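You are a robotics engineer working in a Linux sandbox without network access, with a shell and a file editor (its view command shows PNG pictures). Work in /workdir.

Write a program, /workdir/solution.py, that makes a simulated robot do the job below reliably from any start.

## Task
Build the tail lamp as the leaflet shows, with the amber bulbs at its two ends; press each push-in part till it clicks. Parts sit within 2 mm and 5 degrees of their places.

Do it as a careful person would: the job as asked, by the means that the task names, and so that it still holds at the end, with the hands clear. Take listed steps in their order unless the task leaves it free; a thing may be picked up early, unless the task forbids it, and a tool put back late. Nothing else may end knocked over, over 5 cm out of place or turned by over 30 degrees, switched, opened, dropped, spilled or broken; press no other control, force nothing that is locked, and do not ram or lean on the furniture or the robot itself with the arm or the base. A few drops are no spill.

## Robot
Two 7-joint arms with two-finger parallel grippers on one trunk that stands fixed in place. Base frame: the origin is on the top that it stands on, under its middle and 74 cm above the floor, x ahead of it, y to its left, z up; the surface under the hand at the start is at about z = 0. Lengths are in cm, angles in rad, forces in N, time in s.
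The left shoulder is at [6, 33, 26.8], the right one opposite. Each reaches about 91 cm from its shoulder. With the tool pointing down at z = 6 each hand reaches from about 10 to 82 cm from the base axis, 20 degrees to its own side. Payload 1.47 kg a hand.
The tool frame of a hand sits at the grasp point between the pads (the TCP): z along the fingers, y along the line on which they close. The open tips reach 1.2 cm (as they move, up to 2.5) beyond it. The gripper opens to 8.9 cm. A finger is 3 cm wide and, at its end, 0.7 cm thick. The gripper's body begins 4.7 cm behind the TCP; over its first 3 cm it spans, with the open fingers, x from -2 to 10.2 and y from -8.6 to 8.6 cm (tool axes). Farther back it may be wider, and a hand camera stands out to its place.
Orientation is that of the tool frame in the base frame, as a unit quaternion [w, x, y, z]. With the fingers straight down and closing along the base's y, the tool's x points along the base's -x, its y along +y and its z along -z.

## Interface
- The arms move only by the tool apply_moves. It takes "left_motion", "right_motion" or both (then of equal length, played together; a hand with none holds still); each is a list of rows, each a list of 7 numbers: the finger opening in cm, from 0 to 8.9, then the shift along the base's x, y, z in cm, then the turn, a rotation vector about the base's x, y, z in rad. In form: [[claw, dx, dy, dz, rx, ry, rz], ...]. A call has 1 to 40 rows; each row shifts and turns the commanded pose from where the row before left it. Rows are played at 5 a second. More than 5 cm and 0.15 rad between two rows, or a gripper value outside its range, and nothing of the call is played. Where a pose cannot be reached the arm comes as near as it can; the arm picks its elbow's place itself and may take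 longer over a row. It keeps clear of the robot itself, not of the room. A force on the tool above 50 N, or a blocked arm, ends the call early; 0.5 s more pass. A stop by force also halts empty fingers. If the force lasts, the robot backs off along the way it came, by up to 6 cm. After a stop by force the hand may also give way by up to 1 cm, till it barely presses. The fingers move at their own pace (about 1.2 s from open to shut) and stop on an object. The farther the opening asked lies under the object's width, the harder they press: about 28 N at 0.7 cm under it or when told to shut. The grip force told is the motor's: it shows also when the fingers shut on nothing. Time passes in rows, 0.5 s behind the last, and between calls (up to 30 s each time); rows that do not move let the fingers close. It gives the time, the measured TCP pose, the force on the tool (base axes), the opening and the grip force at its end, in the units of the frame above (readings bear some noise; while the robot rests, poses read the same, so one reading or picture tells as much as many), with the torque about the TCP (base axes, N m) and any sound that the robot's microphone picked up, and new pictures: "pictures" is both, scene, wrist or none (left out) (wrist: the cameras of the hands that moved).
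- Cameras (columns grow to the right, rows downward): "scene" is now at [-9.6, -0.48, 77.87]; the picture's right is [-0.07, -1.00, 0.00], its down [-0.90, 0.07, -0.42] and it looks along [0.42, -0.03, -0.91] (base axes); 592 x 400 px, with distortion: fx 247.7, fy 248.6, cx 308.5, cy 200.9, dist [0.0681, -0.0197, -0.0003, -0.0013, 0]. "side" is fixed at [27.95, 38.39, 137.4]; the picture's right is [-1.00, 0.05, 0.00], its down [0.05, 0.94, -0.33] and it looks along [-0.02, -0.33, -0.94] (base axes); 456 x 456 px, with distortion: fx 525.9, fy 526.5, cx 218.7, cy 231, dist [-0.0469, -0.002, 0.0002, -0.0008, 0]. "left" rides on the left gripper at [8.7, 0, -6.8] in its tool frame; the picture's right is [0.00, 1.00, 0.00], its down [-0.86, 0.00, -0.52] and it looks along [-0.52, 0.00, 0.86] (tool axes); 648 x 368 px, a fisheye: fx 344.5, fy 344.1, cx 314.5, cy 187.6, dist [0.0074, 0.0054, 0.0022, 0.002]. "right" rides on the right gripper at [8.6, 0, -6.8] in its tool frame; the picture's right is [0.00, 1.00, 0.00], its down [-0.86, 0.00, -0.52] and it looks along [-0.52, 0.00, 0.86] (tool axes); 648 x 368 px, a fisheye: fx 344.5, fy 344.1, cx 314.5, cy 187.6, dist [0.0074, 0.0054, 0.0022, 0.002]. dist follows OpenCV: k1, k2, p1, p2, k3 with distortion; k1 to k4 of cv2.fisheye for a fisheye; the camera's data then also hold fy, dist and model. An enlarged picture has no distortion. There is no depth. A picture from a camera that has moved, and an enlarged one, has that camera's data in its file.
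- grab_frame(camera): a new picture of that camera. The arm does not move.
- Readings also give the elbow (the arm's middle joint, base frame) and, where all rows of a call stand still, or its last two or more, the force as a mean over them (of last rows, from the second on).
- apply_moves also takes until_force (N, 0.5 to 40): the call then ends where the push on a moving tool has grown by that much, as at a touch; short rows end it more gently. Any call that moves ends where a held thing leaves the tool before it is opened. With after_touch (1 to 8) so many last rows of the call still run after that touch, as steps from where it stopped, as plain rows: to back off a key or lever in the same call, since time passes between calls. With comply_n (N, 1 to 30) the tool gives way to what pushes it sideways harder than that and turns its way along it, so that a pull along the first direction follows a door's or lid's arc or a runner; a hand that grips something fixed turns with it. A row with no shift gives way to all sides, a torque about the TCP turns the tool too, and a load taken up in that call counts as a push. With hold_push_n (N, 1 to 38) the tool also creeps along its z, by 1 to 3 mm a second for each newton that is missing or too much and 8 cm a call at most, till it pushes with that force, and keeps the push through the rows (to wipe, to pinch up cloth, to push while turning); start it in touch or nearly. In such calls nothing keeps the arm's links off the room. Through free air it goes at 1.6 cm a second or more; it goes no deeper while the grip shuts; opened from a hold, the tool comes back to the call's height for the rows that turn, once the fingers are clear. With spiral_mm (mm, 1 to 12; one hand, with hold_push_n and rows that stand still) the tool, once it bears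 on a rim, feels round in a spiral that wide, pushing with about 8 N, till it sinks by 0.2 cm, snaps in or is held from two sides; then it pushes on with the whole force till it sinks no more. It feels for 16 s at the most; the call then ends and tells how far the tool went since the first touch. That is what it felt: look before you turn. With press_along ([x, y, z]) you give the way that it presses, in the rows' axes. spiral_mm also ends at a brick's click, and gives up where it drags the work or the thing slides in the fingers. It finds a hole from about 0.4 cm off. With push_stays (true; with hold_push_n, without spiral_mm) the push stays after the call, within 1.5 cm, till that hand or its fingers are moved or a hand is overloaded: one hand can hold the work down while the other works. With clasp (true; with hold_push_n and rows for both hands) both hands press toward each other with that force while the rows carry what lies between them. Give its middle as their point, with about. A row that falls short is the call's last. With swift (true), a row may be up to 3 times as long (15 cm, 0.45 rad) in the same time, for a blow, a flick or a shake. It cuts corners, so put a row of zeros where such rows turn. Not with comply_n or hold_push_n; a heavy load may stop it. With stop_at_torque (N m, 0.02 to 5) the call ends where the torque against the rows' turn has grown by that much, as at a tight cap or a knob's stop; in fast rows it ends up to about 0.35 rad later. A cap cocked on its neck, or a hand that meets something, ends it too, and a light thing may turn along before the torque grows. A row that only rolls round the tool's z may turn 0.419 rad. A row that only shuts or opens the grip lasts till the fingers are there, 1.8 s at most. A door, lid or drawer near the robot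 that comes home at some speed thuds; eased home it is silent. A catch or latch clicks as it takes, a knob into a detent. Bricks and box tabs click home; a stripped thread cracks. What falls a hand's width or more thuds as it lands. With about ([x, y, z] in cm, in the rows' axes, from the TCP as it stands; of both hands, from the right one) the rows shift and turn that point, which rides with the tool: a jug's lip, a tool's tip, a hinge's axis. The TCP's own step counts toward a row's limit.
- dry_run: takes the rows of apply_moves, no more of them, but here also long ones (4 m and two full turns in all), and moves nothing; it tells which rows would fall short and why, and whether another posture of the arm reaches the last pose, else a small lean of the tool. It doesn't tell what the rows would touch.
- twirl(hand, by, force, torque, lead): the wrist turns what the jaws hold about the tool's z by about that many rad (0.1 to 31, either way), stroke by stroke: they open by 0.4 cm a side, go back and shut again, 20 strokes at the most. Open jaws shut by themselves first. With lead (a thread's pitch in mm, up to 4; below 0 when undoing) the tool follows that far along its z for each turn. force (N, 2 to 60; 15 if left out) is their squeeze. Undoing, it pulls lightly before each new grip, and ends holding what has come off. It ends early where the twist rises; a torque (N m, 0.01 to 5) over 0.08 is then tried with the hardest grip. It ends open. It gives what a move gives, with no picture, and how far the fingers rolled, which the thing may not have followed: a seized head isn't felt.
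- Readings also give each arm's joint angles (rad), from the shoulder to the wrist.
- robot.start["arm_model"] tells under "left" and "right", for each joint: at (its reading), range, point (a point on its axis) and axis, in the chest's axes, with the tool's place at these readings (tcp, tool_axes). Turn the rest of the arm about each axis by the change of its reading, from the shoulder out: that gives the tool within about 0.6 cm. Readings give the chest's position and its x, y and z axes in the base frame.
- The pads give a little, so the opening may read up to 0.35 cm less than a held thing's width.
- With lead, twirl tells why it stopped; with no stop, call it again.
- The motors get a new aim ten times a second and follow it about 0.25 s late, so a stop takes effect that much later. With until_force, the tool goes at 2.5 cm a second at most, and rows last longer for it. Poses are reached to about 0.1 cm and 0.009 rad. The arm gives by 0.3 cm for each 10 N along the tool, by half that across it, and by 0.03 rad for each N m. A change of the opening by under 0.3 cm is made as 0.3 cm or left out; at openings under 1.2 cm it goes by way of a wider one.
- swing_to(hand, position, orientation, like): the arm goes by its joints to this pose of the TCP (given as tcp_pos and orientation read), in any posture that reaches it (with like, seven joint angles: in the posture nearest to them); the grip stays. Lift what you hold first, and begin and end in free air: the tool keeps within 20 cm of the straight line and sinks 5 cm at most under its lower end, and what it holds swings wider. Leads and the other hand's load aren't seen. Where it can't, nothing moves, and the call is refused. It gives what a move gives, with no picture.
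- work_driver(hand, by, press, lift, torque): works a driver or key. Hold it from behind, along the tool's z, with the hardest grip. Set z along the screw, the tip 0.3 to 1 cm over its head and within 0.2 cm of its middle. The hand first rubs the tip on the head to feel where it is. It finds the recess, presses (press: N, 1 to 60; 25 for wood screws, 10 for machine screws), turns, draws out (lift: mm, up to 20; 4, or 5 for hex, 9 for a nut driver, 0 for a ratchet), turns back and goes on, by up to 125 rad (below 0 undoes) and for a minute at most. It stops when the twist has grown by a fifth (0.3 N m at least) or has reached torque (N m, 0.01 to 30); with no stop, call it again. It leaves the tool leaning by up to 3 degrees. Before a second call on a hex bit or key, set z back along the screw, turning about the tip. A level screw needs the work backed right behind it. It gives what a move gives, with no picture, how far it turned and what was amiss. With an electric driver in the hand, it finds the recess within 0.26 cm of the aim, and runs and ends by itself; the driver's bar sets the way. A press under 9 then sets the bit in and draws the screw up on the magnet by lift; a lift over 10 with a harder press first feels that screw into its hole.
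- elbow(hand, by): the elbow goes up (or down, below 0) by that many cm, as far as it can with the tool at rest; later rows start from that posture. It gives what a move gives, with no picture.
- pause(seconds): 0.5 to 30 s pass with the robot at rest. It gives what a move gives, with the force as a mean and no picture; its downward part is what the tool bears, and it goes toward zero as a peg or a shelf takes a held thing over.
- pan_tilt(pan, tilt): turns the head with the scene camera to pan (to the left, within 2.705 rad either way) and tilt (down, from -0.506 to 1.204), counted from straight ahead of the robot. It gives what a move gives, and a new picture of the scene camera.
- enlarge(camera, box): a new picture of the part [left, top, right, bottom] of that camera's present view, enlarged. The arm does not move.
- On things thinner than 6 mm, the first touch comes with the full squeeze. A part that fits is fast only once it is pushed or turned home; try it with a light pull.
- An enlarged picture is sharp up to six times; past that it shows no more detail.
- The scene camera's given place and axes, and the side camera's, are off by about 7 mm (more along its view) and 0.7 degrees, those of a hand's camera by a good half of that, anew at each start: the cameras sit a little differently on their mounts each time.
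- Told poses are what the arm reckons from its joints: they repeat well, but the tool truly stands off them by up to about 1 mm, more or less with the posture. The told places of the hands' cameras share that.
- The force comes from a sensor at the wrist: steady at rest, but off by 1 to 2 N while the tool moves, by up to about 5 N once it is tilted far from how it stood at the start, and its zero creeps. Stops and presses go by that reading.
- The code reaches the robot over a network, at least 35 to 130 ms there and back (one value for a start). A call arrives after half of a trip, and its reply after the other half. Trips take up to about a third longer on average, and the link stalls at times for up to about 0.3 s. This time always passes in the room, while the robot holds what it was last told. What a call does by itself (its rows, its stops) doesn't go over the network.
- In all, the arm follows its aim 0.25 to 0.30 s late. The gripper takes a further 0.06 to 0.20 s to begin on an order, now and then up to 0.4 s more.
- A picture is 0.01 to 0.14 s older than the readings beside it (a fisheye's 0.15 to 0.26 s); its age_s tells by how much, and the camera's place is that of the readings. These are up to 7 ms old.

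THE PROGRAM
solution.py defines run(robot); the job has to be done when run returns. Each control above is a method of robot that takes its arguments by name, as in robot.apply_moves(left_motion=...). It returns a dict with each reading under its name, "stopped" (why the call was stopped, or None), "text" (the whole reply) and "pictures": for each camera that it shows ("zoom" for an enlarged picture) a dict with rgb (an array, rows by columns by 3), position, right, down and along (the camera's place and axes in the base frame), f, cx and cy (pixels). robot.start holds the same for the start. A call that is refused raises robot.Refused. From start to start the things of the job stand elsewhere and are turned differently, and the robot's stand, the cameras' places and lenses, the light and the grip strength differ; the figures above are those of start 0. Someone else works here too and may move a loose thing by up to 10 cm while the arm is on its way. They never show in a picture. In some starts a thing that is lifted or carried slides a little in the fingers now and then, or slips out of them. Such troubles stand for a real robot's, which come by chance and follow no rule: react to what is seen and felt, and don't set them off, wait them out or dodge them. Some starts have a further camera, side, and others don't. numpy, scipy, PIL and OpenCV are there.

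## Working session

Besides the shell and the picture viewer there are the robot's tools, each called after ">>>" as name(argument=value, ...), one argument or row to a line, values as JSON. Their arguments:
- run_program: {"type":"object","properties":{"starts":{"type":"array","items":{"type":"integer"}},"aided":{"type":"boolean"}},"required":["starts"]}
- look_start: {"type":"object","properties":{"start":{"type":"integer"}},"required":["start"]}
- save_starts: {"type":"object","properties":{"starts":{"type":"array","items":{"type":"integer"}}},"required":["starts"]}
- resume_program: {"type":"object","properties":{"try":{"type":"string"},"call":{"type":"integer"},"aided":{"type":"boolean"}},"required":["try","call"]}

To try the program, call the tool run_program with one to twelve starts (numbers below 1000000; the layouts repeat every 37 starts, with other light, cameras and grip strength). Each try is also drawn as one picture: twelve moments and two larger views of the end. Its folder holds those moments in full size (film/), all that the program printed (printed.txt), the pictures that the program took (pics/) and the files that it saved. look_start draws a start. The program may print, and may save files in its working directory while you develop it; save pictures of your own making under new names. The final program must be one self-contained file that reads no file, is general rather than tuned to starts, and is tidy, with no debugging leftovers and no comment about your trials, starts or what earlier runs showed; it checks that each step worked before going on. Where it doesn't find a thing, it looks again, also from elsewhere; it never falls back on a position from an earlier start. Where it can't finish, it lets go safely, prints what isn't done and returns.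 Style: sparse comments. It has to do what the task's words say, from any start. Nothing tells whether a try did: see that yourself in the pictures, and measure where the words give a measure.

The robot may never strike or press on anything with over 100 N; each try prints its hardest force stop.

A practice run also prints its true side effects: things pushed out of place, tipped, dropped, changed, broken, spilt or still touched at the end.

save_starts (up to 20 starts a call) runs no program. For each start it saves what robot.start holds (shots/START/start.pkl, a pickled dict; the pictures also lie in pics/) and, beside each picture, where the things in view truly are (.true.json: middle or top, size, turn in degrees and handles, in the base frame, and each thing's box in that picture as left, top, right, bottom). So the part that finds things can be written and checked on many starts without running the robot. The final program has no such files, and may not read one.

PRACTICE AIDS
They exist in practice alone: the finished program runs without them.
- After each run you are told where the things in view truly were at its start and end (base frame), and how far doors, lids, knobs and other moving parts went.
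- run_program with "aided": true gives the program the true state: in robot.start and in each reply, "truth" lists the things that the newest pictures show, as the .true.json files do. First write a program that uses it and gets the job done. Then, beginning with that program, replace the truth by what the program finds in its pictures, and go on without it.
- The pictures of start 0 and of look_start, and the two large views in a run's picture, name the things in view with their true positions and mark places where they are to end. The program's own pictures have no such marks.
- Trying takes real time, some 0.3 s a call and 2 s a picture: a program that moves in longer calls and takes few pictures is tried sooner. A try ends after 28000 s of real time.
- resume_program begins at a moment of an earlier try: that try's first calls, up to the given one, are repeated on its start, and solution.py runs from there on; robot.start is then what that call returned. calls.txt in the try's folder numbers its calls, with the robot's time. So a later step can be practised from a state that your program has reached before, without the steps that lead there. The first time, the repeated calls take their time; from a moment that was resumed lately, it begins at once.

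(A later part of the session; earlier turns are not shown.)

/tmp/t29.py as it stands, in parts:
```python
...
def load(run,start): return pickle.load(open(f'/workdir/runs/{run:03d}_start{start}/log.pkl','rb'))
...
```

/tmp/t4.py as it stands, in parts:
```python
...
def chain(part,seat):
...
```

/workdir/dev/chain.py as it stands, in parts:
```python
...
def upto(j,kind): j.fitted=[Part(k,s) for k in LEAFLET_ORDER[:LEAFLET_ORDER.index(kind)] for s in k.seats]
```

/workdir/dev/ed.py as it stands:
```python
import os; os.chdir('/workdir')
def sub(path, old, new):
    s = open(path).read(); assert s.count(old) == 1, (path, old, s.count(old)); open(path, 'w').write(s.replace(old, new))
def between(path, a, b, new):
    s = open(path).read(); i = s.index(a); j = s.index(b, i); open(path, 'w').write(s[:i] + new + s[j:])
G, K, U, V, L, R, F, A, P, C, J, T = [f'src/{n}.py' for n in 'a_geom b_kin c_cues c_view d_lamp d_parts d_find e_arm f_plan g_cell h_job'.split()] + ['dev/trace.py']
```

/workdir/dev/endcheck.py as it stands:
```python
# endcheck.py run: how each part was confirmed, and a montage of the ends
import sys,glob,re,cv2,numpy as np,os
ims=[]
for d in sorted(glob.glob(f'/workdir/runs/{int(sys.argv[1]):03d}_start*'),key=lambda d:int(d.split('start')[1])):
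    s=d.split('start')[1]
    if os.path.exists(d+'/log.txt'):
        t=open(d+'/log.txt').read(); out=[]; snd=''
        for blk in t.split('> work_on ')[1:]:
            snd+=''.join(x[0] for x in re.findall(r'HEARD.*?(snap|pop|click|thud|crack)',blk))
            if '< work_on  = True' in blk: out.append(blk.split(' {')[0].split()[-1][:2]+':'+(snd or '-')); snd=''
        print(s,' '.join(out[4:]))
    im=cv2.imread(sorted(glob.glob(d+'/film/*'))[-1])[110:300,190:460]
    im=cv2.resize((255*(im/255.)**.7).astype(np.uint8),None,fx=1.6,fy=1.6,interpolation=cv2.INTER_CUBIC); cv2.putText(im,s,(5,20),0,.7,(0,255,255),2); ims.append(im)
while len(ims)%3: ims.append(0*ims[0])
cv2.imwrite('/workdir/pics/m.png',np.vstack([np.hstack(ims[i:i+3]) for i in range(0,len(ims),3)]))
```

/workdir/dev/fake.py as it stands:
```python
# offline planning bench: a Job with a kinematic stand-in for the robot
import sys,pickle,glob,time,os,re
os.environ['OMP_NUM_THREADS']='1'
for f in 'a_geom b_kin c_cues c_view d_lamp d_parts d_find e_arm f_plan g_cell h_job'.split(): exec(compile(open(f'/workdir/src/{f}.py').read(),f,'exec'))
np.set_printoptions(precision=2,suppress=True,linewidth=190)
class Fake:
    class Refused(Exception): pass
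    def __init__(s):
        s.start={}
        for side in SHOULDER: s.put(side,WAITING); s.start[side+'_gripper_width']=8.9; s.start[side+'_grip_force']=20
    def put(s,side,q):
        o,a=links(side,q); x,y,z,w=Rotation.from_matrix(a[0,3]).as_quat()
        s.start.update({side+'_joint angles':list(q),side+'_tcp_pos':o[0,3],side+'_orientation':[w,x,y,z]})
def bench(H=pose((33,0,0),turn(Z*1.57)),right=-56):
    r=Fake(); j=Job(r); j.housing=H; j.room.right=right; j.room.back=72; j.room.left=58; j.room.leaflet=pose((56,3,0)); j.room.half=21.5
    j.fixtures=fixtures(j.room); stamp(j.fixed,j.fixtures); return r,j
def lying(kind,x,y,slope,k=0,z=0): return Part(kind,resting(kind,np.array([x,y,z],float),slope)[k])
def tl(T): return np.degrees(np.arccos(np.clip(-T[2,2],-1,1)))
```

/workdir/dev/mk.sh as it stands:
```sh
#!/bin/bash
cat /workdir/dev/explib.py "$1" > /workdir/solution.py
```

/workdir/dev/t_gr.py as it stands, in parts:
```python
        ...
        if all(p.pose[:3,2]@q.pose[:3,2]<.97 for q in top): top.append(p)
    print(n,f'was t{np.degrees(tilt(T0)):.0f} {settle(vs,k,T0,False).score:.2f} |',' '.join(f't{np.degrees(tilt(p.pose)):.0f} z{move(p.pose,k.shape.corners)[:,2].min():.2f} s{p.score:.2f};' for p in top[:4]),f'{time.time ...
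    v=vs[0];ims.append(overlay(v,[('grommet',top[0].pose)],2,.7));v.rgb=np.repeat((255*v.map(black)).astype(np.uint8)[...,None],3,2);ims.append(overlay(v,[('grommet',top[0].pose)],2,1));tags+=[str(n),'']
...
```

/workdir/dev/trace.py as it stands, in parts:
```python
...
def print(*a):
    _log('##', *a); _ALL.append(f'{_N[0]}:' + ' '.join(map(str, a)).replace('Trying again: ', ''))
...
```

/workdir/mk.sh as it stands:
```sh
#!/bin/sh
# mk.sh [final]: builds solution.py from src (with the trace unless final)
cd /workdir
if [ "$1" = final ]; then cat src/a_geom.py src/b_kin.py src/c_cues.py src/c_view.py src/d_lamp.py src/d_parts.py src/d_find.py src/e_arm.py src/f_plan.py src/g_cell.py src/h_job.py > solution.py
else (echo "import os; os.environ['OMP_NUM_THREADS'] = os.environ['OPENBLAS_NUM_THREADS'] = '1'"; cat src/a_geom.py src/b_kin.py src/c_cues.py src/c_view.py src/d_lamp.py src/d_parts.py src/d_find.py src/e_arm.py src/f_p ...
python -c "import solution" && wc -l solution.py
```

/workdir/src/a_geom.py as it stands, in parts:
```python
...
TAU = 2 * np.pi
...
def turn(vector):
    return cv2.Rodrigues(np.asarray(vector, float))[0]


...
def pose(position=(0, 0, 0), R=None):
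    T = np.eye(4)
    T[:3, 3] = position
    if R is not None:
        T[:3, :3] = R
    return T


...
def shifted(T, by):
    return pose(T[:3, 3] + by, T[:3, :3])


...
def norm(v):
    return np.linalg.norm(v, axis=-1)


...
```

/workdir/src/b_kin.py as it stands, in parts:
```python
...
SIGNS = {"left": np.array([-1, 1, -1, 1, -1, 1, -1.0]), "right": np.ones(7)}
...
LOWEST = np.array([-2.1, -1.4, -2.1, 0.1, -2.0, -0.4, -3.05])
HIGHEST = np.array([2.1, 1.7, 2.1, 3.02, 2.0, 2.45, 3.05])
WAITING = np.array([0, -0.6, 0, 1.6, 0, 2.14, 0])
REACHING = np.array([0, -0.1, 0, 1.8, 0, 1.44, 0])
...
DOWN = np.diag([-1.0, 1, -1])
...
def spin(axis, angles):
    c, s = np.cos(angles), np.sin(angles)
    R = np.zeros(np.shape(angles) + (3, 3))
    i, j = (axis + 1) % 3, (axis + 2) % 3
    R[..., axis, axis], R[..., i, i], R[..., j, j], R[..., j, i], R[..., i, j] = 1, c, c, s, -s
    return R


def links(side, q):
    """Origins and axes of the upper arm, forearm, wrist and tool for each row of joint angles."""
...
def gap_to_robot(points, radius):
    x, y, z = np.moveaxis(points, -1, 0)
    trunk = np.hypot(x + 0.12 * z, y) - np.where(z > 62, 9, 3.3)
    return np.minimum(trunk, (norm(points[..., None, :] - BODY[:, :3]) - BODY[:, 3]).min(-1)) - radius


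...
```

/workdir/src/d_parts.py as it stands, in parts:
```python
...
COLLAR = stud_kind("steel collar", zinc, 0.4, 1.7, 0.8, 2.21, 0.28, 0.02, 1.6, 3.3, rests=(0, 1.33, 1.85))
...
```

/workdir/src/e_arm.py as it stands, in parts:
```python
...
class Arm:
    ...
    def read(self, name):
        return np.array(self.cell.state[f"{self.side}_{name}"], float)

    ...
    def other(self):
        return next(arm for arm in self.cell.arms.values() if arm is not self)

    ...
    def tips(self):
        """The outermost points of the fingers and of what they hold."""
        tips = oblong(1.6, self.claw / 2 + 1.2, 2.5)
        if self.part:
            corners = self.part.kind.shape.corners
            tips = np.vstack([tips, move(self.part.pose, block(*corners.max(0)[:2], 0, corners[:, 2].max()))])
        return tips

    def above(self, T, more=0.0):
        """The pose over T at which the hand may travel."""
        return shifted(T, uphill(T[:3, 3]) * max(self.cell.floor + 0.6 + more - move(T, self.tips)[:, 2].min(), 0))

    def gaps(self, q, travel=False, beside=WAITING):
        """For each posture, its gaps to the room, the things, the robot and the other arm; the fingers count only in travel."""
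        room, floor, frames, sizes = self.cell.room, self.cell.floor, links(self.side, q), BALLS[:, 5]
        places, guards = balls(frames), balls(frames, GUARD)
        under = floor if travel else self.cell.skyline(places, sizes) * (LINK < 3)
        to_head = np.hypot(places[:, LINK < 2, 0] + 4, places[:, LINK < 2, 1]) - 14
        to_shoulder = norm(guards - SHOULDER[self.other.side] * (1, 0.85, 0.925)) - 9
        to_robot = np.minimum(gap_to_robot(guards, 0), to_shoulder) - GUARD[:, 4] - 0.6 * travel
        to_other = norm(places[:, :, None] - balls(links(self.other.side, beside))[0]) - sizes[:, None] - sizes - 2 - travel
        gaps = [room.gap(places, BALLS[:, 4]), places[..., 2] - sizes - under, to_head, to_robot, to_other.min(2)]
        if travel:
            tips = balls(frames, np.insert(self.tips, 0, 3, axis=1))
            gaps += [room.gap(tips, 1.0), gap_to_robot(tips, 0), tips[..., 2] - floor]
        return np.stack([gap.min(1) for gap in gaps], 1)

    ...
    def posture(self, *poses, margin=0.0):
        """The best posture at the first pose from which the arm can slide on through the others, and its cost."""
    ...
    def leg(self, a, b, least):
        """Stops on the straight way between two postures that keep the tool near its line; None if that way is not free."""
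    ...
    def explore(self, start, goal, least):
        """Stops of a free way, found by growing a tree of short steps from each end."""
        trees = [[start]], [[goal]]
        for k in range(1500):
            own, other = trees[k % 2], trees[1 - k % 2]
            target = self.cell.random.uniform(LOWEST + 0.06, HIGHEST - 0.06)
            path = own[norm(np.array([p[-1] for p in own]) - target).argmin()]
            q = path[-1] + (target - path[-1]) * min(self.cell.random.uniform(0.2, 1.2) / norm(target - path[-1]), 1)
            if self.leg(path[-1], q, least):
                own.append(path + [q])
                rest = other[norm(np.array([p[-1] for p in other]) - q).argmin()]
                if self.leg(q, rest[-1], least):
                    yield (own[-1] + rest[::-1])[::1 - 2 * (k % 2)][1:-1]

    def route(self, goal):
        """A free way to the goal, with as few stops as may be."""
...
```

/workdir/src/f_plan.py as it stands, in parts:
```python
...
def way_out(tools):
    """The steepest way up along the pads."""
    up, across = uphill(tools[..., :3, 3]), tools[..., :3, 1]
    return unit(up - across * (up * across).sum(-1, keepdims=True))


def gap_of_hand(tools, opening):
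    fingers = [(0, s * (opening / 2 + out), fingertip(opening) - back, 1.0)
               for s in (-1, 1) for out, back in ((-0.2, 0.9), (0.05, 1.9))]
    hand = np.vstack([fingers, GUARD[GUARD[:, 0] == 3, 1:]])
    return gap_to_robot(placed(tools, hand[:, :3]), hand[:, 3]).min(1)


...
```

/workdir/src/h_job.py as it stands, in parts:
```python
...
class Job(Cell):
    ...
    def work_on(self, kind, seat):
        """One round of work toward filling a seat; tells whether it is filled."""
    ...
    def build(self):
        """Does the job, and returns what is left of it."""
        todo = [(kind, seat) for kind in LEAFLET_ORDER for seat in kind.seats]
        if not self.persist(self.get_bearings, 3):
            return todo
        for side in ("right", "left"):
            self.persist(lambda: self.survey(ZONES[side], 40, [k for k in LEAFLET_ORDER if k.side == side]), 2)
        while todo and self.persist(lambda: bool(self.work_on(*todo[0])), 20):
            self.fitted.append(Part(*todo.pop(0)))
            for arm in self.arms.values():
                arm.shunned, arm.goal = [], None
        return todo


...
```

```bash
cd /workdir && sed -n 70,100p dev/trace.py | cut -c1-220; ls runs/037_start26; grep -n -E "^##|^< direct|^> pick|^> press|^> insert" runs/037_start26/log.txt | awk -F: '$1>780' | cut -c1-215 | grep -v "no good view" | head -60
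```

```text
for _n in ('pick', 'insert', 'press', 'restage', 'make_room', 'shove', 'put_aside', 'work_on', 'standing_out', 'set_down'): _wrap(Job, _n)
_wrap(Job, 'line_up')
_wrap(Cell, 'inspect', _inspected); _wrap(Cell, 'survey', _surveyed); _wrap(Cell, 'search'); _wrap(Cell, 'refind_housing')
_wrap(Planner, 'direct', lambda a, r: r and f'pitch {np.degrees(np.arcsin(-r[1][2,0])):.0f} tip {r[1][:3,3] + r[1][:3,2] * fingertip(r[2])} pick tilt {np.degrees(np.arccos(min(1,-(a[1].pose @ r[1])[2,2]))):.0f}')
_wrap(None, 'find'); _wrap(None, 'find_held', _held); _wrap(None, 'refit_housing', _housed); _wrap(None, 'best_twin')
_wrap(None, 'calibrate', lambda a, r: r and f'{difference(np.eye(4), r[0])} agree {[round(agreement([v], [(HOUSING, None)], r[1]), 2) for v in a[0]]}')
_run = run
def run(robot):
    global _LOG
    _LOG = open('log.txt', 'w')
    try: _run(robot)
    except Exception:
        _log(traceback.format_exc()); _ALL.append(traceback.format_exc()[-700:])
    finally:
        pickle.dump(_PICS, open('log.pkl', 'wb')); pickle.dump(_SW, open('swings.pkl', 'wb'))
        builtins.print(f'{_N[0]} calls {len(_PICS)} pics {time.time() - _T0:.0f}s cpu {time.process_time():.0f}s {resource.getrusage(0).ru_maxrss >> 10}MB |', ' '.join(_ALL).replace('the ', '')[-600:])
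calls.txt
film
film.png
log.pkl
log.txt
pics
printed.txt
solution.py
swings.pkl
818:## Trying again: the grommet does not find its seat.
834:< direct <grommet [23.98 -5.2   0.88] t1 y0 s1.00> {[39.19  1.99  1.45] t0 y-29} = [1.93 {[ 0.31 -0.26  3.38] t180 y-40} 2.20 {[39.19  1.99  1.69] t0 y10}] pitch -0 tip [ 0.31 -0.26  0.87] pick tilt 1 1.1s
835:< direct <grommet [23.98 -5.2   0.88] t1 y0 s1.00> {[39.19  1.99  1.45] t0 y-29} = [2.03 {[ 0.31 -0.26  3.38] t180 y-40} 2.20 {[39.19  1.99  1.69] t0 y10}] pitch -0 tip [ 0.31 -0.26  0.87] pick tilt 1 1.4s
836:> pick left <grommet [23.98 -5.2   0.88] t1 y0 s1.00> {[ 0.31 -0.26  3.38] t180 y-40} 2.20
845:> insert left {[14.3   0.    1.45] t0 y0}
858:> press left <grommet [39.16  2.04  2.38] t0 y-29 s1.00> {[14.3   0.    1.45] t0 y0}
877:< direct <steel collar [47.38 32.7   1.11] t1 y-0 s0.62> {[14.2 16.   1.6] t0 y-29} = None  0.1s
878:< direct <steel collar [47.38 32.7   1.11] t1 y-0 s0.62> {[14.2 16.   1.6] t0 y-29} = None  0.1s
891:< direct <steel collar [39.7  29.05  0.64] t76 y7 s0.59> {[14.2 16.   1.6] t0 y-29} = [5.41 {[-0.07  2.3   3.14] t140 y92} 1.60 {[14.2  16.    2.02] t0 y104}] pitch 40 tip [-0.02  0.69  1.22] pick tilt 36 0.1s
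892:< direct <steel collar [39.7  29.05  0.64] t76 y7 s0.59> {[14.2 16.   1.6] t0 y-29} = None  0.2s
893:> pick left <steel collar [39.7  29.05  0.64] t76 y7 s0.59> {[-0.07  2.3   3.14] t140 y92} 1.60
902:> insert left {[-14.3   0.    1.6] t0 y0}
904:## Trying again: there is no free way for the arm.
922:< direct <steel collar [33.98 24.33  0.65] t75 y-38 s1.00> {[14.2 16.   1.6] t0 y-29} = [7.64 {[2.19 0.69 3.14] t140 y18} 1.60 {[14.2  16.    2.02] t0 y178}] pitch 40 tip [0.66 0.21 1.22] pick tilt 37 0.1s
923:< direct <steel collar [33.98 24.33  0.65] t75 y-38 s1.00> {[14.2 16.   1.6] t0 y-29} = None  0.1s
924:> pick left <steel collar [33.98 24.33  0.65] t75 y-38 s1.00> {[2.19 0.69 3.14] t140 y18} 1.60
930:## Trying again: the fingers missed the steel collar.
951:< direct <steel collar [34.11 24.48  0.64] t76 y-42 s1.00> {[14.2 16.   1.6] t0 y-29} = [9.24 {[2.21 0.65 3.14] t140 y16} 1.60 {[14.2  16.    2.02] t0 y179}] pitch 40 tip [0.66 0.19 1.22] pick tilt 38 0.1s
952:< direct <steel collar [34.11 24.48  0.64] t76 y-42 s1.00> {[14.2 16.   1.6] t0 y-29} = None  0.1s
953:> pick left <steel collar [34.11 24.48  0.64] t76 y-42 s1.00> {[2.21 0.65 3.14] t140 y16} 1.60
962:> insert left {[-14.3   0.    1.6] t0 y0}
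979:> press left <steel collar [14.18 15.96  2.71] t0 y-29 s1.00> {[-14.3   0.    1.6] t0 y0}
980:## Trying again: there is no free way for the arm.
1032:> press left <steel collar [14.18 15.96  2.71] t0 y-29 s1.00> {[-14.3   0.    1.6] t0 y0}
1055:< direct <steel collar [47.37 32.7   1.11] t1 y0 s0.62> {[39.14  1.99  1.6 ] t0 y-29} = [2.15 {[0.35 0.19 3.98] t180 y-151} 1.60 {[39.14  1.99  2.02] t0 y-58}] pitch -0 tip [0.35 0.19 1.47] pick tilt 1 1.3s
1056:> pick left <steel collar [47.37 32.7   1.11] t1 y0 s0.62> {[0.35 0.19 3.98] t180 y-151} 1.60
1069:> insert left {[14.3  0.   1.6] t0 y0}
1080:> press left <steel collar [39.18  2.02  2.71] t0 y-29 s1.00> {[14.3  0.   1.6] t0 y0}
1100:< direct <relay [ 14.37 -18.2    1.45] t93 y109 s0.54> {[29.38 13.8   2.38] t0 y-29} = None  0.1s
1101:< direct <relay [ 14.37 -18.2    1.45] t93 y109 s0.54> {[29.38 13.8   2.38] t0 y-29} = None  0.1s
1103:< direct <relay [24.   -6.45  2.11] t0 y-5 s1.00> {[29.38 13.8   2.38] t0 y-29} = [0.61 {[-0.56  0.97  4.71] t160 y120} 2.78 {[29.38 13.8   2.18] t0 y-29}] pitch 20 tip [-0.14  0.24  2.37] pick tilt 20 0.3s
1104:< direct <relay [44.4  -6.75  2.11] t0 y-65 s1.00> {[29.38 13.8   2.38] t0 y-29} = [0.57 {[-0.19 -0.72  4.85] t160 y-105} 2.78 {[29.38 13.8   2.18] t0 y151}] pitch 20 tip [0.03 0.1  2.51] pick tilt 20 0.2s
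1105:< direct <relay [30.9  -8.25  2.11] t0 y-5 s1.00> {[29.38 13.8   2.38] t0 y-29} = [0.67 {[ 0.19 -0.72  4.85] t160 y-75} 2.78 {[29.38 13.8   2.18] t0 y151}] pitch 20 tip [-0.03  0.1   2.51] pick tilt 20 0.2s
1106:> pick right <relay [ 14.37 -18.2    1.45] t93 y109 s0.54> {[2.13 0.18 4.41] t140 y5} 2.78
1109:## Trying again: there is no free way for the arm.
1120:< direct <relay [ 14.29 -18.2    1.45] t91 y101 s0.54> {[29.38 13.8   2.38] t0 y-29} = None  0.1s
1121:< direct <relay [ 14.29 -18.2    1.45] t91 y101 s0.54> {[29.38 13.8   2.38] t0 y-29} = None  0.1s
1123:< direct <relay [24.   -6.45  2.11] t0 y-5 s1.00> {[29.38 13.8   2.38] t0 y-29} = [0.61 {[-0.56  0.97  4.71] t160 y120} 2.78 {[29.38 13.8   2.18] t0 y-29}] pitch 20 tip [-0.14  0.24  2.37] pick tilt 20 0.4s
1124:< direct <relay [44.4  -6.75  2.11] t0 y-65 s1.00> {[29.38 13.8   2.38] t0 y-29} = [0.58 {[-0.   -0.75  4.85] t160 y-90} 2.78 {[29.38 13.8   2.18] t0 y151}] pitch 20 tip [0.   0.1  2.51] pick tilt 20 0.2s
1125:< direct <relay [30.9  -8.25  2.11] t0 y-5 s1.00> {[29.38 13.8   2.38] t0 y-29} = [0.67 {[ 0.19 -0.72  4.85] t160 y-75} 2.78 {[29.38 13.8   2.18] t0 y151}] pitch 20 tip [-0.03  0.1   2.51] pick tilt 20 0.2s
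1126:< direct <relay [31.95 23.1   1.43] t90 y-90 s1.00> {[29.38 13.8   2.38] t0 y-29} = None  0.1s
1127:> pick right <relay [ 14.29 -18.2    1.45] t91 y101 s0.54> {[2.13 0.19 4.41] t140 y5} 2.78
1129:## Trying again: there is no free way for the arm.
1140:< direct <relay [ 14.36 -18.19   1.44] t93 y110 s0.54> {[29.38 13.8   2.38] t0 y-29} = None  0.1s
1141:< direct <relay [ 14.36 -18.19   1.44] t93 y110 s0.54> {[29.38 13.8   2.38] t0 y-29} = None  0.1s
1143:< direct <relay [24.   -6.45  2.11] t0 y-5 s1.00> {[29.38 13.8   2.38] t0 y-29} = [0.61 {[-0.56  0.97  4.71] t160 y120} 2.78 {[29.38 13.8   2.18] t0 y-29}] pitch 20 tip [-0.14  0.24  2.37] pick tilt 20 0.2s
1144:< direct <relay [44.4  -6.75  2.11] t0 y-65 s1.00> {[29.38 13.8   2.38] t0 y-29} = [0.57 {[-0.19 -0.72  4.85] t160 y-105} 2.78 {[29.38 13.8   2.18] t0 y151}] pitch 20 tip [0.03 0.1  2.51] pick tilt 20 0.2s
1145:< direct <relay [30.9  -8.25  2.11] t0 y-35 s1.00> {[29.38 13.8   2.38] t0 y-29} = [0.55 {[0.19 0.72 4.85] t160 y75} 2.78 {[29.38 13.8   2.18] t0 y-29}] pitch 20 tip [-0.03 -0.1   2.51] pick tilt 20 0.2s
1146:< direct <relay [31.95 23.1   1.43] t90 y60 s1.00> {[29.38 13.8   2.38] t0 y-29} = None  0.1s
1147:> pick left <relay [ 14.36 -18.19   1.44] t93 y110 s0.54> {[ 1.64 -0.29  2.19] t70 y170} 2.78
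1173:< direct <relay [31.84 23.16  1.39] t91 y-113 s1.00> {[29.38 13.8   2.38] t0 y-29} = None  0.2s
1174:< direct <relay [31.84 23.16  1.39] t91 y-113 s1.00> {[29.38 13.8   2.38] t0 y-29} = None  0.3s
1176:< direct <relay [24.   -6.45  2.11] t0 y146 s1.00> {[29.38 13.8   2.38] t0 y-29} = [0.75 {[ 0.1  -0.38  5.  ] t170 y-75} 2.78 {[29.38 13.8   2.18] t0 y151}] pitch 10 tip [-0.01  0.04  2.55] pick tilt 10 0.2s
1177:< direct <relay [44.4  -6.75  2.11] t0 y131 s1.00> {[29.38 13.8   2.38] t0 y-29} = [0.58 {[-0.19  0.72  4.85] t160 y105} 2.78 {[29.38 13.8   2.18] t0 y-29}] pitch 20 tip [ 0.03 -0.1   2.51] pick tilt 20 0.2s
1178:< direct <relay [30.9  -8.25  2.11] t0 y161 s1.00> {[29.38 13.8   2.38] t0 y-29} = [0.75 {[-0.19  0.72  4.85] t160 y105} 2.78 {[29.38 13.8   2.18] t0 y-29}] pitch 20 tip [ 0.03 -0.1   2.51] pick tilt 20 0.2s
1179:> pick right <relay [31.84 23.16  1.39] t91 y-113 s1.00> {[-1.57  0.31  4.02] t110 y-11} 2.78
1208:< direct <relay [30.93 -8.29  2.17] t1 y160 s1.00> {[29.38 13.8   2.38] t0 y-29} = [0.77 {[-0.17  0.73  4.85] t160 y104} 2.78 {[29.38 13.8   2.18] t0 y-29}] pitch 20 tip [ 0.02 -0.1   2.51] pick tilt 19 0.1s
1209:< direct <relay [30.93 -8.29  2.17] t1 y160 s1.00> {[29.38 13.8   2.38] t0 y-29} = [0.63 {[-0.17  0.73  4.85] t160 y104} 2.78 {[29.38 13.8   2.18] t0 y-29}] pitch 20 tip [ 0.02 -0.1   2.51] pick tilt 19 0.1s
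1210:> pick left <relay [30.93 -8.29  2.17] t1 y160 s1.00> {[-0.17  0.73  4.85] t160 y104} 2.78
1219:> insert left {[0.   5.5  2.38] t0 y0}
```

```bash
cd /workdir && cat > /tmp/t32.py <<'EOF'
exec(open('/workdir/dev/chain.py').read())
S=pickle.load(open('runs/037_start26/swings.pkl','rb'))
for i,(side,q0,like,q1,o) in enumerate(S):
    t=links(side,q1)[0][0]
    if abs(t[3,0]-66.31)<1.5: k=i
for side,q0,like,q1,o in S[k-1:k+9]:
    t=links(side,q1)[0][0]; print(side,q1,'elbow',t[1].round(),'tcp',t[3].round())
# all runs: how far do swings go from the usual space, and the range of joints used
import collections
Q=[]
for d in sorted(glob.glob('runs/03[5-7]_start*/swings.pkl')):
    S=pickle.load(open(d,'rb')); T=np.array([links(s,q)[0][0] for s,_,_,q,_ in S]); Q+=[q*SIGNS[s] for s,_,_,q,_ in S]
    out=(T[:,3,0]<4)|(T[:,3,2]>72)|(np.abs(T[:,3,1])>62)
    if out.any(): print(d,out.sum(),T[out,3].round().astype(int).tolist()[:8])
print(np.percentile(Q,[0,.1,1,99,99.9,100],axis=0)); print(links('left',WAITING)[0])
EOF
python /tmp/t32.py; sed -n 893,905p runs/037_start26/log.txt | cut -c1-130; sed -n 1106,1110p runs/037_start26/log.txt | cut -c1-130
```

```text
left [ 0.52 -0.26 -0.33  2.58 -0.11  0.81  0.81] elbow [ 5. 36. 56.] tcp [41. 26. 14.]
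left [-0.2   0.01  0.56  1.71 -0.56  0.72  1.68] elbow [11. 31. 56.] tcp [66. 16. 47.]
left [-0.35  0.24  1.07  2.   -0.65  1.17  1.25] elbow [16. 32. 55.] tcp [49. 10. 20.]
left [-0.46  0.46  1.54  2.3  -0.77  1.61  0.81] elbow [20. 34. 53.] tcp [31. 14. 14.]
left [-0.53  0.76  2.    2.58 -0.91  2.11  0.43] elbow [25. 38. 49.] tcp [25. 20. 19.]
left [-0.36  0.93  2.03  2.83 -1.    2.11  0.1 ] elbow [28. 36. 46.] tcp [21. 21. 15.]
left [-0.07  1.21  2.04  2.86 -1.05  2.05 -0.04] elbow [33. 30. 39.] tcp [12. 16. 12.]
left [ 0.    1.12  2.    2.83 -1.03  2.   -0.01] elbow [31. 28. 42.] tcp [11. 15. 12.]
left [ 0.19  0.96  2.01  2.79 -0.8   1.88  0.07] elbow [27. 24. 45.] tcp [ 6. 18. 12.]
left [ 0.19  0.96  2.01  2.79 -0.8   1.88  0.07] elbow [27. 24. 45.] tcp [ 6. 18. 12.]
runs/035_start186/swings.pkl 11 [[49, -28, 74], [41, -6, 95], [40, -33, 99], [14, -54, 101], [-24, -53, 94], [-40, -41, 67], [-1, -41, 13], [4, -45, 15]]
runs/037_start26/swings.pkl 8 [[-19, 23, 13], [-37, 10, 23], [-51, 18, 61], [-26, 73, 91], [-17, 43, 102], [3, 21, 102], [27, 12, 93], [15, -2, 73]]
[[-1.96 -1.34 -2.04  0.45 -1.78 -0.21 -2.95]
 [-1.74 -1.28 -1.87  0.8  -1.23  0.13 -2.81]
 [-1.25 -1.11 -1.49  1.32 -0.8   0.6  -2.75]
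 [ 1.05  0.74  1.24  2.96  0.91  2.14  2.75]
 [ 1.45  1.18  1.72  2.96  1.26  2.15  2.88]
 [ 1.61  1.46  1.98  2.97  1.65  2.15  2.95]]
[[[ 6.   33.   26.8 ]
  [-6.21 33.   53.95]
  [18.42 33.   78.97]
  [26.06 33.   54.31]]]
> pick left <steel collar [39.7  29.05  0.64] t76 y7 s0.59> {[-0.07  2.3   3.14] t140 y92} 1.60
  740 apply l [0. 0. 0.]  -> [39.76 30.94 11.56] t0 F[ 0.5 -0.5 -0.7] w2.29 g0   
  741 swing l   -> [43.15 26.58 17.18] t11 F[ 0.3 -0.4 -0.6] w2.29 g0   
  742 swing l   -> [39.93 27.62 11.65] t36 F[ 0.5 -0.7 -0.4] w2.29 g0   
  743 apply l [ 0.   -0.   -8.25] until_force=3.5 -> [39.89 27.64  3.41] t36 F[ 0.5 -0.6 -0.3] w2.29 g0   
  744 apply l [0. 0. 0.]  -> [39.89 27.64  3.4 ] t36 F[ 0.5 -0.6 -0.5] w1.56 g19   
  745 apply l [0.   0.   9.11]  -> [39.87 27.63 12.55] t36 F[ 0.6 -0.6 -0.6] w1.56 g19   
  746 swing l   -> [34.   29.72 13.47] t0 F[ 0.3 -0.3 -0.7] w1.56 g20   
< find_held V140 = <steel collar [-0.49 -0.    2.86] t137 y91 s0.86> moved [-0.03 -0.   -0.21] [-0.    0.04  0.  ] 0.1s
> insert left {[-14.3   0.    1.6] t0 y0}
> line_up left {[-14.3   0.    1.6] t0 y0} 0
## Trying again: there is no free way for the arm.
> put_aside left
> pick right <relay [ 14.37 -18.2    1.45] t93 y109 s0.54> {[2.13 0.18 4.41] t140 y5} 2.78
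  896 apply r [0. 0. 1.]  -> [10.27 -5.12 13.22] t35 F[-0.3  0.6  0.1] w8.89 g0   
  897 apply r [0. 0. 0.]  -> [10.27 -5.14 13.25] t35 F[ 0.2  1.  -0.2] w3.48 g0   
## Trying again: there is no free way for the arm.
> work_on relay {[0.   5.5  2.38] t0 y0}
```

```bash
cd /workdir && cat > /tmp/t33.py <<'EOF'
exec(open('/workdir/dev/chain.py').read())
# collects pairs of postures that the plain detours cannot join
rng=np.random.default_rng(int(sys.argv[1])); t0=time.time(); hard=[]; n=0
r,j=bench(pose((27,9,0),turn(Z*-.5)),-50); upto(j,COLLAR)
def some(a,near):
    while True:
        p=np.r_[rng.uniform(8,22) if near else rng.uniform(15,50),rng.uniform(-45,45),3.5]
        if gap_to_robot(p,2)<0: continue
        b=rng.uniform(0,TAU); T=pose(p,turn(Z*b)@DOWN@spin(1,rng.uniform(-.9,.9) if near else rng.uniform(-.4,.4)))
        if gap_of_hand(T[None],a.claw)[0]<0: continue
        over=a.above(shifted(T,2.5*way_out(T)),1.0)
        if a.posture(over,T,margin=.6)[0] is None: continue
        q=a.posture(a.above(shifted(T,1.5*Z)),T)[0]
        if q is not None: return q
Arm.explore=lambda *a:iter(())
while time.time()-t0<200:
    a=j.arms[rng.choice(['left','right'])]; a.claw=rng.choice([2.5,8.9]); r.put(a.other.side,WAITING); r.put(a.side,REACHING)
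    s=some(a,rng.random()<.3); r.put(a.side,s); g=some(a,True); n+=1
    try: a.route(g)
    except NoWay: hard.append((a.side,a.claw,s,g))
print(n,len(hard)); pickle.dump(hard,open(f'/tmp/hard{sys.argv[1]}.pkl','wb'))
EOF
python /tmp/t33.py 0 & python /tmp/t33.py 1; wait; python - <<'EOF'
import pickle,numpy as np
np.set_printoptions(precision=1,suppress=True,linewidth=190)
for s,c,a,b in (pickle.load(open('/tmp/hard0.pkl','rb'))+pickle.load(open('/tmp/hard1.pkl','rb')))[:24]: print(s[0],c,a,b)
EOF
```

```text
5737 90
5678 101
r 8.9 [-0.   1.3  2.   2.9 -1.4  2.  -0.5] [ 0.4  0.5  1.   2.  -0.3  1.1  0.8]
l 8.9 [ 0.8 -0.4 -0.1  2.8 -0.4  1.   2.3] [-1.1  0.9  1.8  2.8 -0.4  1.5 -2.2]
r 2.5 [ 0.3  0.1  0.7  2.3  0.2  1.  -2.4] [-0.2  1.3  2.   2.8 -1.   2.   0.2]
r 2.5 [ 1.   1.   0.3  0.9 -0.   1.1 -1.1] [-0.   1.3  2.   2.8 -1.   2.1 -3. ]
r 8.9 [ 0.7  0.4 -0.7  2.   0.1  1.2  2.8] [-0.2  1.4  1.9  2.7 -1.1  2.  -3. ]
r 8.9 [ 0.4 -1.1  1.2  2.9  0.9  1.   0.5] [-0.2  0.8  1.7  2.5 -1.   1.  -2.4]
l 2.5 [ 0.8  0.5  0.5  1.7 -0.2  1.2  0.5] [ 1.1  1.5 -2.   2.9  0.9  2.1  2.8]
l 2.5 [ 1.2  0.9 -1.8  2.7  0.4  1.6  2.4] [-0.1  0.9  1.6  2.3 -1.   1.2 -2.8]
r 8.9 [-0.1  1.5  2.   2.9 -0.9  2.2 -2.8] [ 0.3 -0.3  0.7  2.6  0.5  1.1  0.4]
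l 2.5 [-1.5 -1.3  1.   2.9  0.9  1.7  3. ] [ 0.1 -0.8  0.9  2.9  0.9  1.1 -2. ]
r 2.5 [ 0.4 -1.1  1.2  2.8  0.7  1.1  1.3] [ 0.9  0.6  0.3  1.7  0.5  1.5 -2.5]
r 2.5 [ 1.   0.8  0.1  1.3  0.5  1.5 -2.3] [ 0.   1.3  2.   2.9 -1.1  2.1 -0.1]
l 2.5 [ 1.3 -0.  -0.1  2.4  0.2  0.8 -2.2] [ 0.1  1.2  1.9  2.8 -0.9  2.1 -2.8]
l 2.5 [-0.5  1.1  1.9  2.6 -1.3  1.4  2. ] [-1.7 -1.3  1.   2.9  0.8  1.8 -0.4]
l 2.5 [ 0.5 -1.  -1.1  2.9 -0.5  1.5 -2.2] [-0.8  1.5  1.9  2.9 -1.7  1.5  1.5]
l 2.5 [ 0.5  0.7  1.3  2.1 -1.3  1.5  2.5] [ 0.4  0.5  1.   2.  -0.6  0.9  0. ]
l 8.9 [ 0.9 -0.1 -0.   2.5  0.7  1.1  0.7] [ 1.9 -0.5 -0.1  3.  -0.8  1.1 -0.8]
l 8.9 [ 0.8  0.1 -0.   2.3  0.1  0.7 -0.7] [ 0.9  1.5 -2.   2.8  1.   2.1 -0.3]
l 8.9 [ 0.2  0.4  0.4  1.9 -0.1  1.  -2.8] [ 0.7  1.3 -2.   2.8  1.   2.  -0.2]
l 2.5 [ 1.5  1.6 -2.   2.9  1.   1.8 -1. ] [ 1.2 -0.4  0.2  2.8 -0.3  1.1 -0.6]
l 2.5 [ 0.5  0.3  0.3  2.  -0.1  1.1  0.1] [-0.8  1.5  2.   2.9 -0.9  1.8  1. ]
l 8.9 [ 1.1 -0.5 -0.1  2.8 -0.3  0.9 -1.1] [-1.3  0.9  1.7  2.6 -0.4  1.6 -2.3]
r 8.9 [ 0.6 -0.2  0.1  2.8  0.1  0.2 -0.1] [-0.2  1.4  2.   2.8 -1.   2.1  0.1]
l 8.9 [0.7 0.4 0.6 2.1 0.1 0.5 2.3] [ 0.4 -1.   1.2  2.8  0.5  1.1  1.6]
```

```bash
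cd /workdir && cat > /tmp/t34.py <<'EOF'
exec(open('/workdir/dev/chain.py').read())
hard=pickle.load(open('/tmp/hard0.pkl','rb'))[:45]
r,j=bench(pose((27,9,0),turn(Z*-.5)),-50); upto(j,COLLAR)
old=Arm.explore; g0=Arm.gaps
def gaps(self,q,travel=False,beside=WAITING):
    g=g0(self,q,travel,beside); t=links(self.side,q)[0][:,3]
    return np.c_[g,np.minimum(t[:,0]+2,75-t[:,2])] if travel else g
def make(sig,alpha,lo,hi):
    def explore(self,start,goal,least):
        trees,random=([[start]],[[goal]]),self.cell.random
        for k in range(1500):
            own,other=trees[k%2],trees[1-k%2]
            target=np.clip(random.normal(random.dirichlet([alpha]*4)@(start,goal,REACHING,WAITING),sig),LOWEST+.06,HIGHEST-.06)
            path=own[norm(np.array([p[-1] for p in own])-target).argmin()]
            q=path[-1]+(target-path[-1])*min(random.uniform(lo,hi)/norm(target-path[-1]),1)
            if self.leg(path[-1],q,least):
                own.append(path+[q])
                rest=other[norm(np.array([p[-1] for p in other])-q).argmin()]
                if self.leg(q,rest[-1],least): yield (own[-1]+rest[::-1])[::1-2*(k%2)][1:-1]
    return explore
V={'old':(old,g0),'oldkeep':(old,gaps),'a':(make(.5,.5,.2,1.2),gaps),'b':(make(.3,.3,.1,.8),gaps),'c':(make(.6,.2,.1,.8),gaps)}
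for name in sys.argv[1:]:
    Arm.explore,Arm.gaps=V[name]; ok=0; wild=0; t=time.time(); fails=[]
    for i,(side,claw,s,g) in enumerate(hard):
        a=j.arms[side]; a.claw=claw; r.put(a.other.side,WAITING); r.put(side,s)
        try:
            T=links(side,np.array(a.route(g)))[0][:,3]; ok+=1; wild+=bool((T[:,0].min()<-2)|(T[:,2].max()>75))
        except NoWay: fails.append(i)
    print(name,ok,'of',len(hard),'wild',wild,f'{time.time()-t:.0f}s',fails,flush=True)
EOF
python /tmp/t34.py old a c & python /tmp/t34.py oldkeep b; wait
```

```text
oldkeep 37 of 45 wild 0 26s [0, 3, 11, 12, 24, 25, 31, 37]
old 38 of 45 wild 2 27s [0, 3, 11, 12, 25, 31, 37]
a 41 of 45 wild 0 22s [3, 25, 31, 42]
b 44 of 45 wild 0 28s [0]
c 45 of 45 wild 0 16s []
```

```bash
cd /workdir && cat > /tmp/e3.py <<'EOF'
exec(open('/workdir/dev/ed.py').read())
between(A, """        trees = [[start]], [[goal]]""", """            if self.leg(path[-1], q, least):""", """        trees, random = ([[start]], [[goal]]), self.cell.random
        for k in range(3000):
            own, other = trees[k % 2], trees[1 - k % 2]
            middle = random.dirichlet([0.2] * 4) @ (start, goal, REACHING, WAITING)
            target = np.clip(random.normal(middle, 0.6), LOWEST + 0.06, HIGHEST - 0.06)
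            path = own[norm(np.array([p[-1] for p in own]) - target).argmin()]
            q = path[-1] + (target - path[-1]) * min(random.uniform(0.1, 0.8) / norm(target - path[-1]), 1)
""")
sub(A, """gap_to_robot(tips, 0), tips[..., 2] - floor]""", """gap_to_robot(tips, 0), tips[..., 2] - floor, tips[..., 0] + 4, 78 - tips[..., 2]]""")
sub(A, """the fingers count only in travel.\"\"\"
""", """the fingers count only in travel,
        when they also have to stay over the table.\"\"\"
""")
EOF
python /tmp/e3.py; grep -n -A3 "def gaps" src/e_arm.py; cat > /tmp/t35.py <<'EOF'
exec(open('/workdir/dev/chain.py').read())
hard=pickle.load(open(f'/tmp/hard{sys.argv[1]}.pkl','rb'))
r,j=bench(pose((27,9,0),turn(Z*-.5)),-50); upto(j,COLLAR)
stuck=np.array([0.,1.12,2.,2.83,-1.03,2.,-0.01]); hard+=[('left',c,stuck,g) for c in (2.2,8.9) for g in (WAITING,REACHING)]
ok=0;t=time.time();fails=[];L=[]
for i,(side,claw,s,g) in enumerate(hard):
    a=j.arms[side]; a.claw=claw; r.put(a.other.side,WAITING); r.put(side,s)
    try: L.append(len(a.route(g))); ok+=1
    except NoWay: fails.append(i); print(side,claw,s,g)
print(ok,len(hard),fails,f'{time.time()-t:.0f}s',np.percentile(L,[50,90,100]))
EOF
python /tmp/t35.py 0 & python /tmp/t35.py 1; wait
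```

```text
86:    def gaps(self, q, travel=False, beside=WAITING):
87-        """For each posture, its gaps to the room, the things, the robot and the other arm; the fingers count only in travel,
88-        when they also have to stay over the table."""
89-        room, floor, frames, sizes = self.cell.room, self.cell.floor, links(self.side, q), BALLS[:, 5]
105 105 [] 58s [4.  5.6 7. ]
94 94 [] 61s [4. 6. 9.]
```

```bash
cd /workdir && sed -n 735,818p runs/037_start26/log.txt | grep -E "touch|line_up  =|held|direct|refit" | cut -c1-160 | awk 'NR<14 || NR%3==0'; echo; n=$(grep -n "cannot be fitted" runs/037_start57/log.txt | head -1 | cut -d: -f1); sed -n "$((n-12)),$((n))p" runs/037_start57/log.txt | grep -v -E "swing|pause" | cut -c1-210
```

```text
< direct <grommet [15.48 53.39  0.91] t1 y-0 s0.45> {[39.16  2.    1.45] t0 y-29} = [2.30 {[0.16 0.37 3.38] t180 y-113} 2.20 {[39.16  2.    1.69] t0 y-96}] pitc
< find_held V124 = <grommet [ 0.48 -0.    2.48] t180 y-113 s0.75> moved [ 0.04 -0.    0.07] [0. 0. 0.] 0.1s
< find_held V125 = <grommet [ 0.48 -0.    2.48] t180 y-113 s0.75> moved [0. 0. 0.] [0. 0. 0.] 0.0s
< refit_housing [V125] = [{[26.69  8.98  0.01] t0 y-29} 0.97] moved [0.01 0.01 0.01] -0.001 0.1s
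< line_up  = [{[39.58  1.77  4.87] t180 y151} False]  0.2s
  621 apply l [-0.09  0.16 -7.75] until_force=3.5 -> [39.63  1.78  5.63] t0 F[ 0.1 -0.2 -0.7] w2.20 g17  STOP  touch 
  623 apply l [ 0.09 -0.08 -1.51] until_force=3.5 -> [39.74  1.72  5.75] t0 F[ 0.4 -0.5 -0.3] w2.20 g18  STOP  touch 
  625 apply l [-0.3   0.13 -1.63] until_force=3.5 -> [39.4   1.86  5.77] t0 F[ 0.5 -0.6 -0.3] w2.20 g17  STOP  touch 
  627 apply l [ 0.32 -0.   -1.65] until_force=3.5 -> [39.7   1.8   5.69] t0 F[ 0.1 -0.3  0. ] w2.20 g18  STOP  touch 
  629 apply l [-0.12  0.14 -1.57] until_force=3.5 -> [39.65  2.    5.76] t0 F[ 0.5 -0.4  0. ] w2.20 g17  STOP  touch 
  631 apply l [-0.07 -0.39 -1.64] until_force=3.5 -> [39.53  1.63  5.76] t0 F[ 0.3 -0.4 -0.3] w2.20 g18  STOP  touch 
  633 apply l [-0.09  0.06 -1.64] until_force=3.5 -> [39.44  1.68  5.77] t0 F[ 0.3 -0.3  0.1] w2.20 g18  STOP  touch 
  635 apply l [ 0.42 -0.06 -1.65] until_force=3.5 -> [39.85  1.59  5.75] t0 F[ 0.5 -0.3 -0.3] w2.20 g18  STOP  touch 
  639 apply l [ 0.5  -0.15 -1.64] until_force=3.5 -> [39.84  1.76  5.75] t0 F[ 0.5 -0.4 -0.1] w2.20 g17  STOP  touch 
  645 apply l [-0.5   0.24 -1.64] until_force=3.5 -> [39.26  1.71  5.76] t0 F[ 0.7 -0.5  0. ] w2.20 g18  STOP  touch 
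< refit_housing [V127] = [{[26.71  8.98  0.01] t0 y-29} 0.96] moved [ 0.02 -0.01  0.02] -0.001 0.1s
  655 apply l [ 0.1  -0.07 -1.59] until_force=3.5 -> [39.73  1.65  5.66] t1 F[-0.1 -0.2 -0.8] w2.20 g18  STOP  touch 
  661 apply l [-0.15  0.05 -1.59] until_force=3.5 -> [39.65  1.89  5.73] t1 F[ 0.5 -0.2 -0.2] w2.20 g18  STOP  touch 
  667 apply l [ 0.45 -0.1  -1.6 ] until_force=3.5 -> [39.9   1.58  5.75] t1 F[ 0.4 -0.1  0. ] w2.20 g17  STOP  touch 
  673 apply l [-0.41  0.28 -1.62] until_force=3.5 -> [39.49  1.99  5.72] t1 F[ 0.4 -0.4  0. ] w2.20 g17  STOP  touch 
< find_held V128 = <grommet [0.5  0.02 2.51] t179 y-113 s0.90> moved [0.01 0.02 0.01] [-0.    0.01 -0.  ] 0.1s

< direct <grommet [16.04 27.79  0.83] t3 y0 s0.46> {[ 39.77 -13.23   1.45] t0 y-41} = [3.86 {[ 0.47 -0.42  3.68] t150 y-42} 2.20 {[ 39.77 -13.23   1.69] t0 y1}] pitch 30 tip [-0.47  0.42  1.5 ] pick tilt 32 0.6
> pick left <grommet [16.04 27.79  0.83] t3 y0 s0.46> {[ 0.47 -0.42  3.68] t150 y-42} 2.20
  590 apply l [0. 0. 1.]  -> [20.35 26.96 13.28] t31 F[-0.4  1.   0. ] w8.87 g0   
  591 apply l [0. 0. 0.]  -> [20.35 26.96 13.26] t32 F[ 0.1  1.  -0.2] w2.93 g0   
  593 apply l [-0.72  0.41 -8.17] until_force=3.5 -> [16.64 27.34  3.69] t32 F[ 0.1  1.1 -0.3] w2.93 g0   
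  594 apply l [0. 0. 0.]  -> [16.64 27.33  3.7 ] t32 F[0.  0.8 0.3] w1.99 g7   
  595 apply l [ 0.93 -0.59  8.81]  -> [17.58 26.75 12.52] t32 F[-0.2  1.5 -0.2] w1.99 g7   
< find_held V125 = <grommet [ 0.9  -0.    2.81] t148 y-47 s0.72> moved [-0.   -0.   -0.02] [ 0.    0.03 -0.  ] 0.1s
> insert left {[14.3   0.    1.45] t0 y0}
> line_up left {[14.3   0.    1.45] t0 y0} 0
## Trying again: the grommet cannot be fitted as it is held.
```

```bash
cd /workdir && awk '/^> work_on small lens/{f=1} /^> work_on round/{f=0} f' runs/037_start60/log.txt | grep -E "^##|^< inspect|^> pick|^< restage|^< shove|^> set_down|^< make_room|^< work_on|^> insert|touch" | sed -E 's/ F\[[^]]*\]//; s/< inspect  = \[\w+ \[(V[0-9]+).*\]\] </insp \1 </' | cut -c1-120 | head -90
```

```text
insp V97 <small lens [ 17.05 -38.69   1.24] t90 y162 s0.56> 1.4s
< restage  = False  31.5s
< work_on  = False  33.4s
insp V100 <small lens [ 17.01 -38.68   1.3 ] t90 y162 s0.56> 1.4s
< restage  = False  31.7s
  482 apply r [-0.24  0.16 -6.89] until_force=3.5 -> [ 16.96 -39.24   5.48] t35 w0.00 g18  STOP  touch 
< shove  = True  0.6s
< work_on  = False  34.1s
insp V103 <small lens [ 17.39 -39.15   1.37] t90 y162 s0.56> 1.3s
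< restage  = False  35.3s
< work_on  = False  37.1s
insp V106 <small lens [ 17.36 -39.16   1.39] t89 y162 s0.56> 1.5s
< restage  = False  34.8s
## Trying again: the small lens does not lie as it was seen.
insp V113 <small lens [ 15.85 -45.54   1.34] t90 y159 s0.63> 1.9s
< restage  = False  51.6s
< work_on  = False  54.1s
insp V116 <small lens [ 15.86 -45.56   1.35] t90 y159 s0.63> 1.5s
< restage  = False  57.8s
  552 apply l [-0.    0.   -6.84] until_force=3.5 -> [ 16.5  -44.88   5.3 ] t35 w0.00 g22  STOP  touch 
< shove  = True  4.0s
< work_on  = False  63.8s
insp V119 <small lens [ 16.08 -45.24   1.35] t90 y159 s0.63> 2.2s
< restage  = False  55.7s
< work_on  = False  58.6s
insp V122 <small lens [ 16.07 -45.26   1.34] t90 y158 s0.63> 1.6s
< restage  = False  47.7s
  582 apply r [ 0.    0.   -6.94] until_force=3.5 -> [ 15.91 -43.79   5.39] t36 w0.00 g20  STOP  touch 
< shove  = True  3.3s
< work_on  = False  52.9s
insp V125 <small lens [ 16.32 -44.8    1.34] t90 y159 s0.63> 1.5s
< restage  = False  49.2s
< work_on  = False  51.4s
insp V128 <small lens [ 16.3  -44.83   1.38] t90 y159 s0.63> 1.6s
< restage  = False  51.3s
  612 apply l [ 0.    0.   -6.75] until_force=3.5 -> [ 16.16 -45.03   5.29] t36 w0.00 g22  STOP  touch 
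< shove  = True  3.7s
< work_on  = False  57.1s
insp V131 <small lens [ 17.56 -43.56   1.38] t90 y158 s0.63> 2.1s
> pick left <small lens [ 17.56 -43.56   1.38] t90 y158 s0.63> {[-0.   -3.41  1.96] t70 y90} 4.20
> set_down left {[47.69 51.03  5.51] t160 y-30}
< restage  = True  44.8s
< work_on  = False  47.6s
insp V134 <small lens [48.   50.9   1.28] t89 y60 s1.00> 1.8s
> pick left <small lens [48.   50.9   1.28] t89 y60 s1.00> {[-0.   -1.94  2.85] t120 y90} 4.20
> set_down left {[23.43 17.47  2.85] t120 y-150}
  662 apply l [ 0.    0.   -9.29] until_force=3.5 -> [23.43 17.47  2.86] t60 w4.21 g27  STOP  touch 
< restage  = True  33.4s
< work_on  = False  35.9s
insp V137 <small lens [21.76 16.58  1.59] t0 y119 s1.00> 1.2s
> pick right <small lens [21.76 16.58  1.59] t0 y119 s1.00> {[0.   0.   3.78] t180 y90} 4.20
> insert right {[ 0.   -5.3   2.85] t0 y0}
  697 apply r [ 0.06  0.06 -6.35] until_force=3.5 -> [23.72  7.19  7.24] t7 w4.21 g27  STOP  touch 
  706 apply r [-0.    0.   -3.31] until_force=3.5 -> [23.79  7.05  8.61] t0 w0.00 g22  STOP  touch 
< work_on  = True  4.1s
```

```bash
cd /workdir && cat > /tmp/e4.py <<'EOF'
exec(open('/workdir/dev/ed.py').read())
sub(J, "bool(self.work_on(*todo[0])), 20)", "bool(self.work_on(*todo[0])), 30)")
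sub(A, """        \"\"\"For each posture, its gaps to the room, the things, the robot and the other arm; the fingers count only in travel,
        when they also have to stay over the table.\"\"\"
""", """        \"\"\"For each posture, its gaps to the room, the things, the robot and the other arm.

        The fingers count only in travel, when they also have to stay before the robot.\"\"\"
""")
EOF
python /tmp/e4.py; awk 'length>130{print FILENAME": "FNR": "length}' src/*.py; ./mk.sh dev; ls -d runs/*start* | sed 's/.*start//' | sort -n | uniq | tr '\n' ' '
```

```text
2272 solution.py
0 1 2 3 4 5 6 7 8 9 10 11 12 13 14 15 16 17 18 19 20 21 22 23 24 25 26 27 28 29 30 31 32 33 34 35 36 37 38 39 40 41 42 43 44 45 46 47 49 57 58 60 74 75 81 82 84 87 88 89 90 91 92 93 113 114 115 116 117 120 123 127 128 129 130 148 150 153 155 156 157 158 159 160 161 162 163 164 166 185 186 190 192 195 197 200 203 
```

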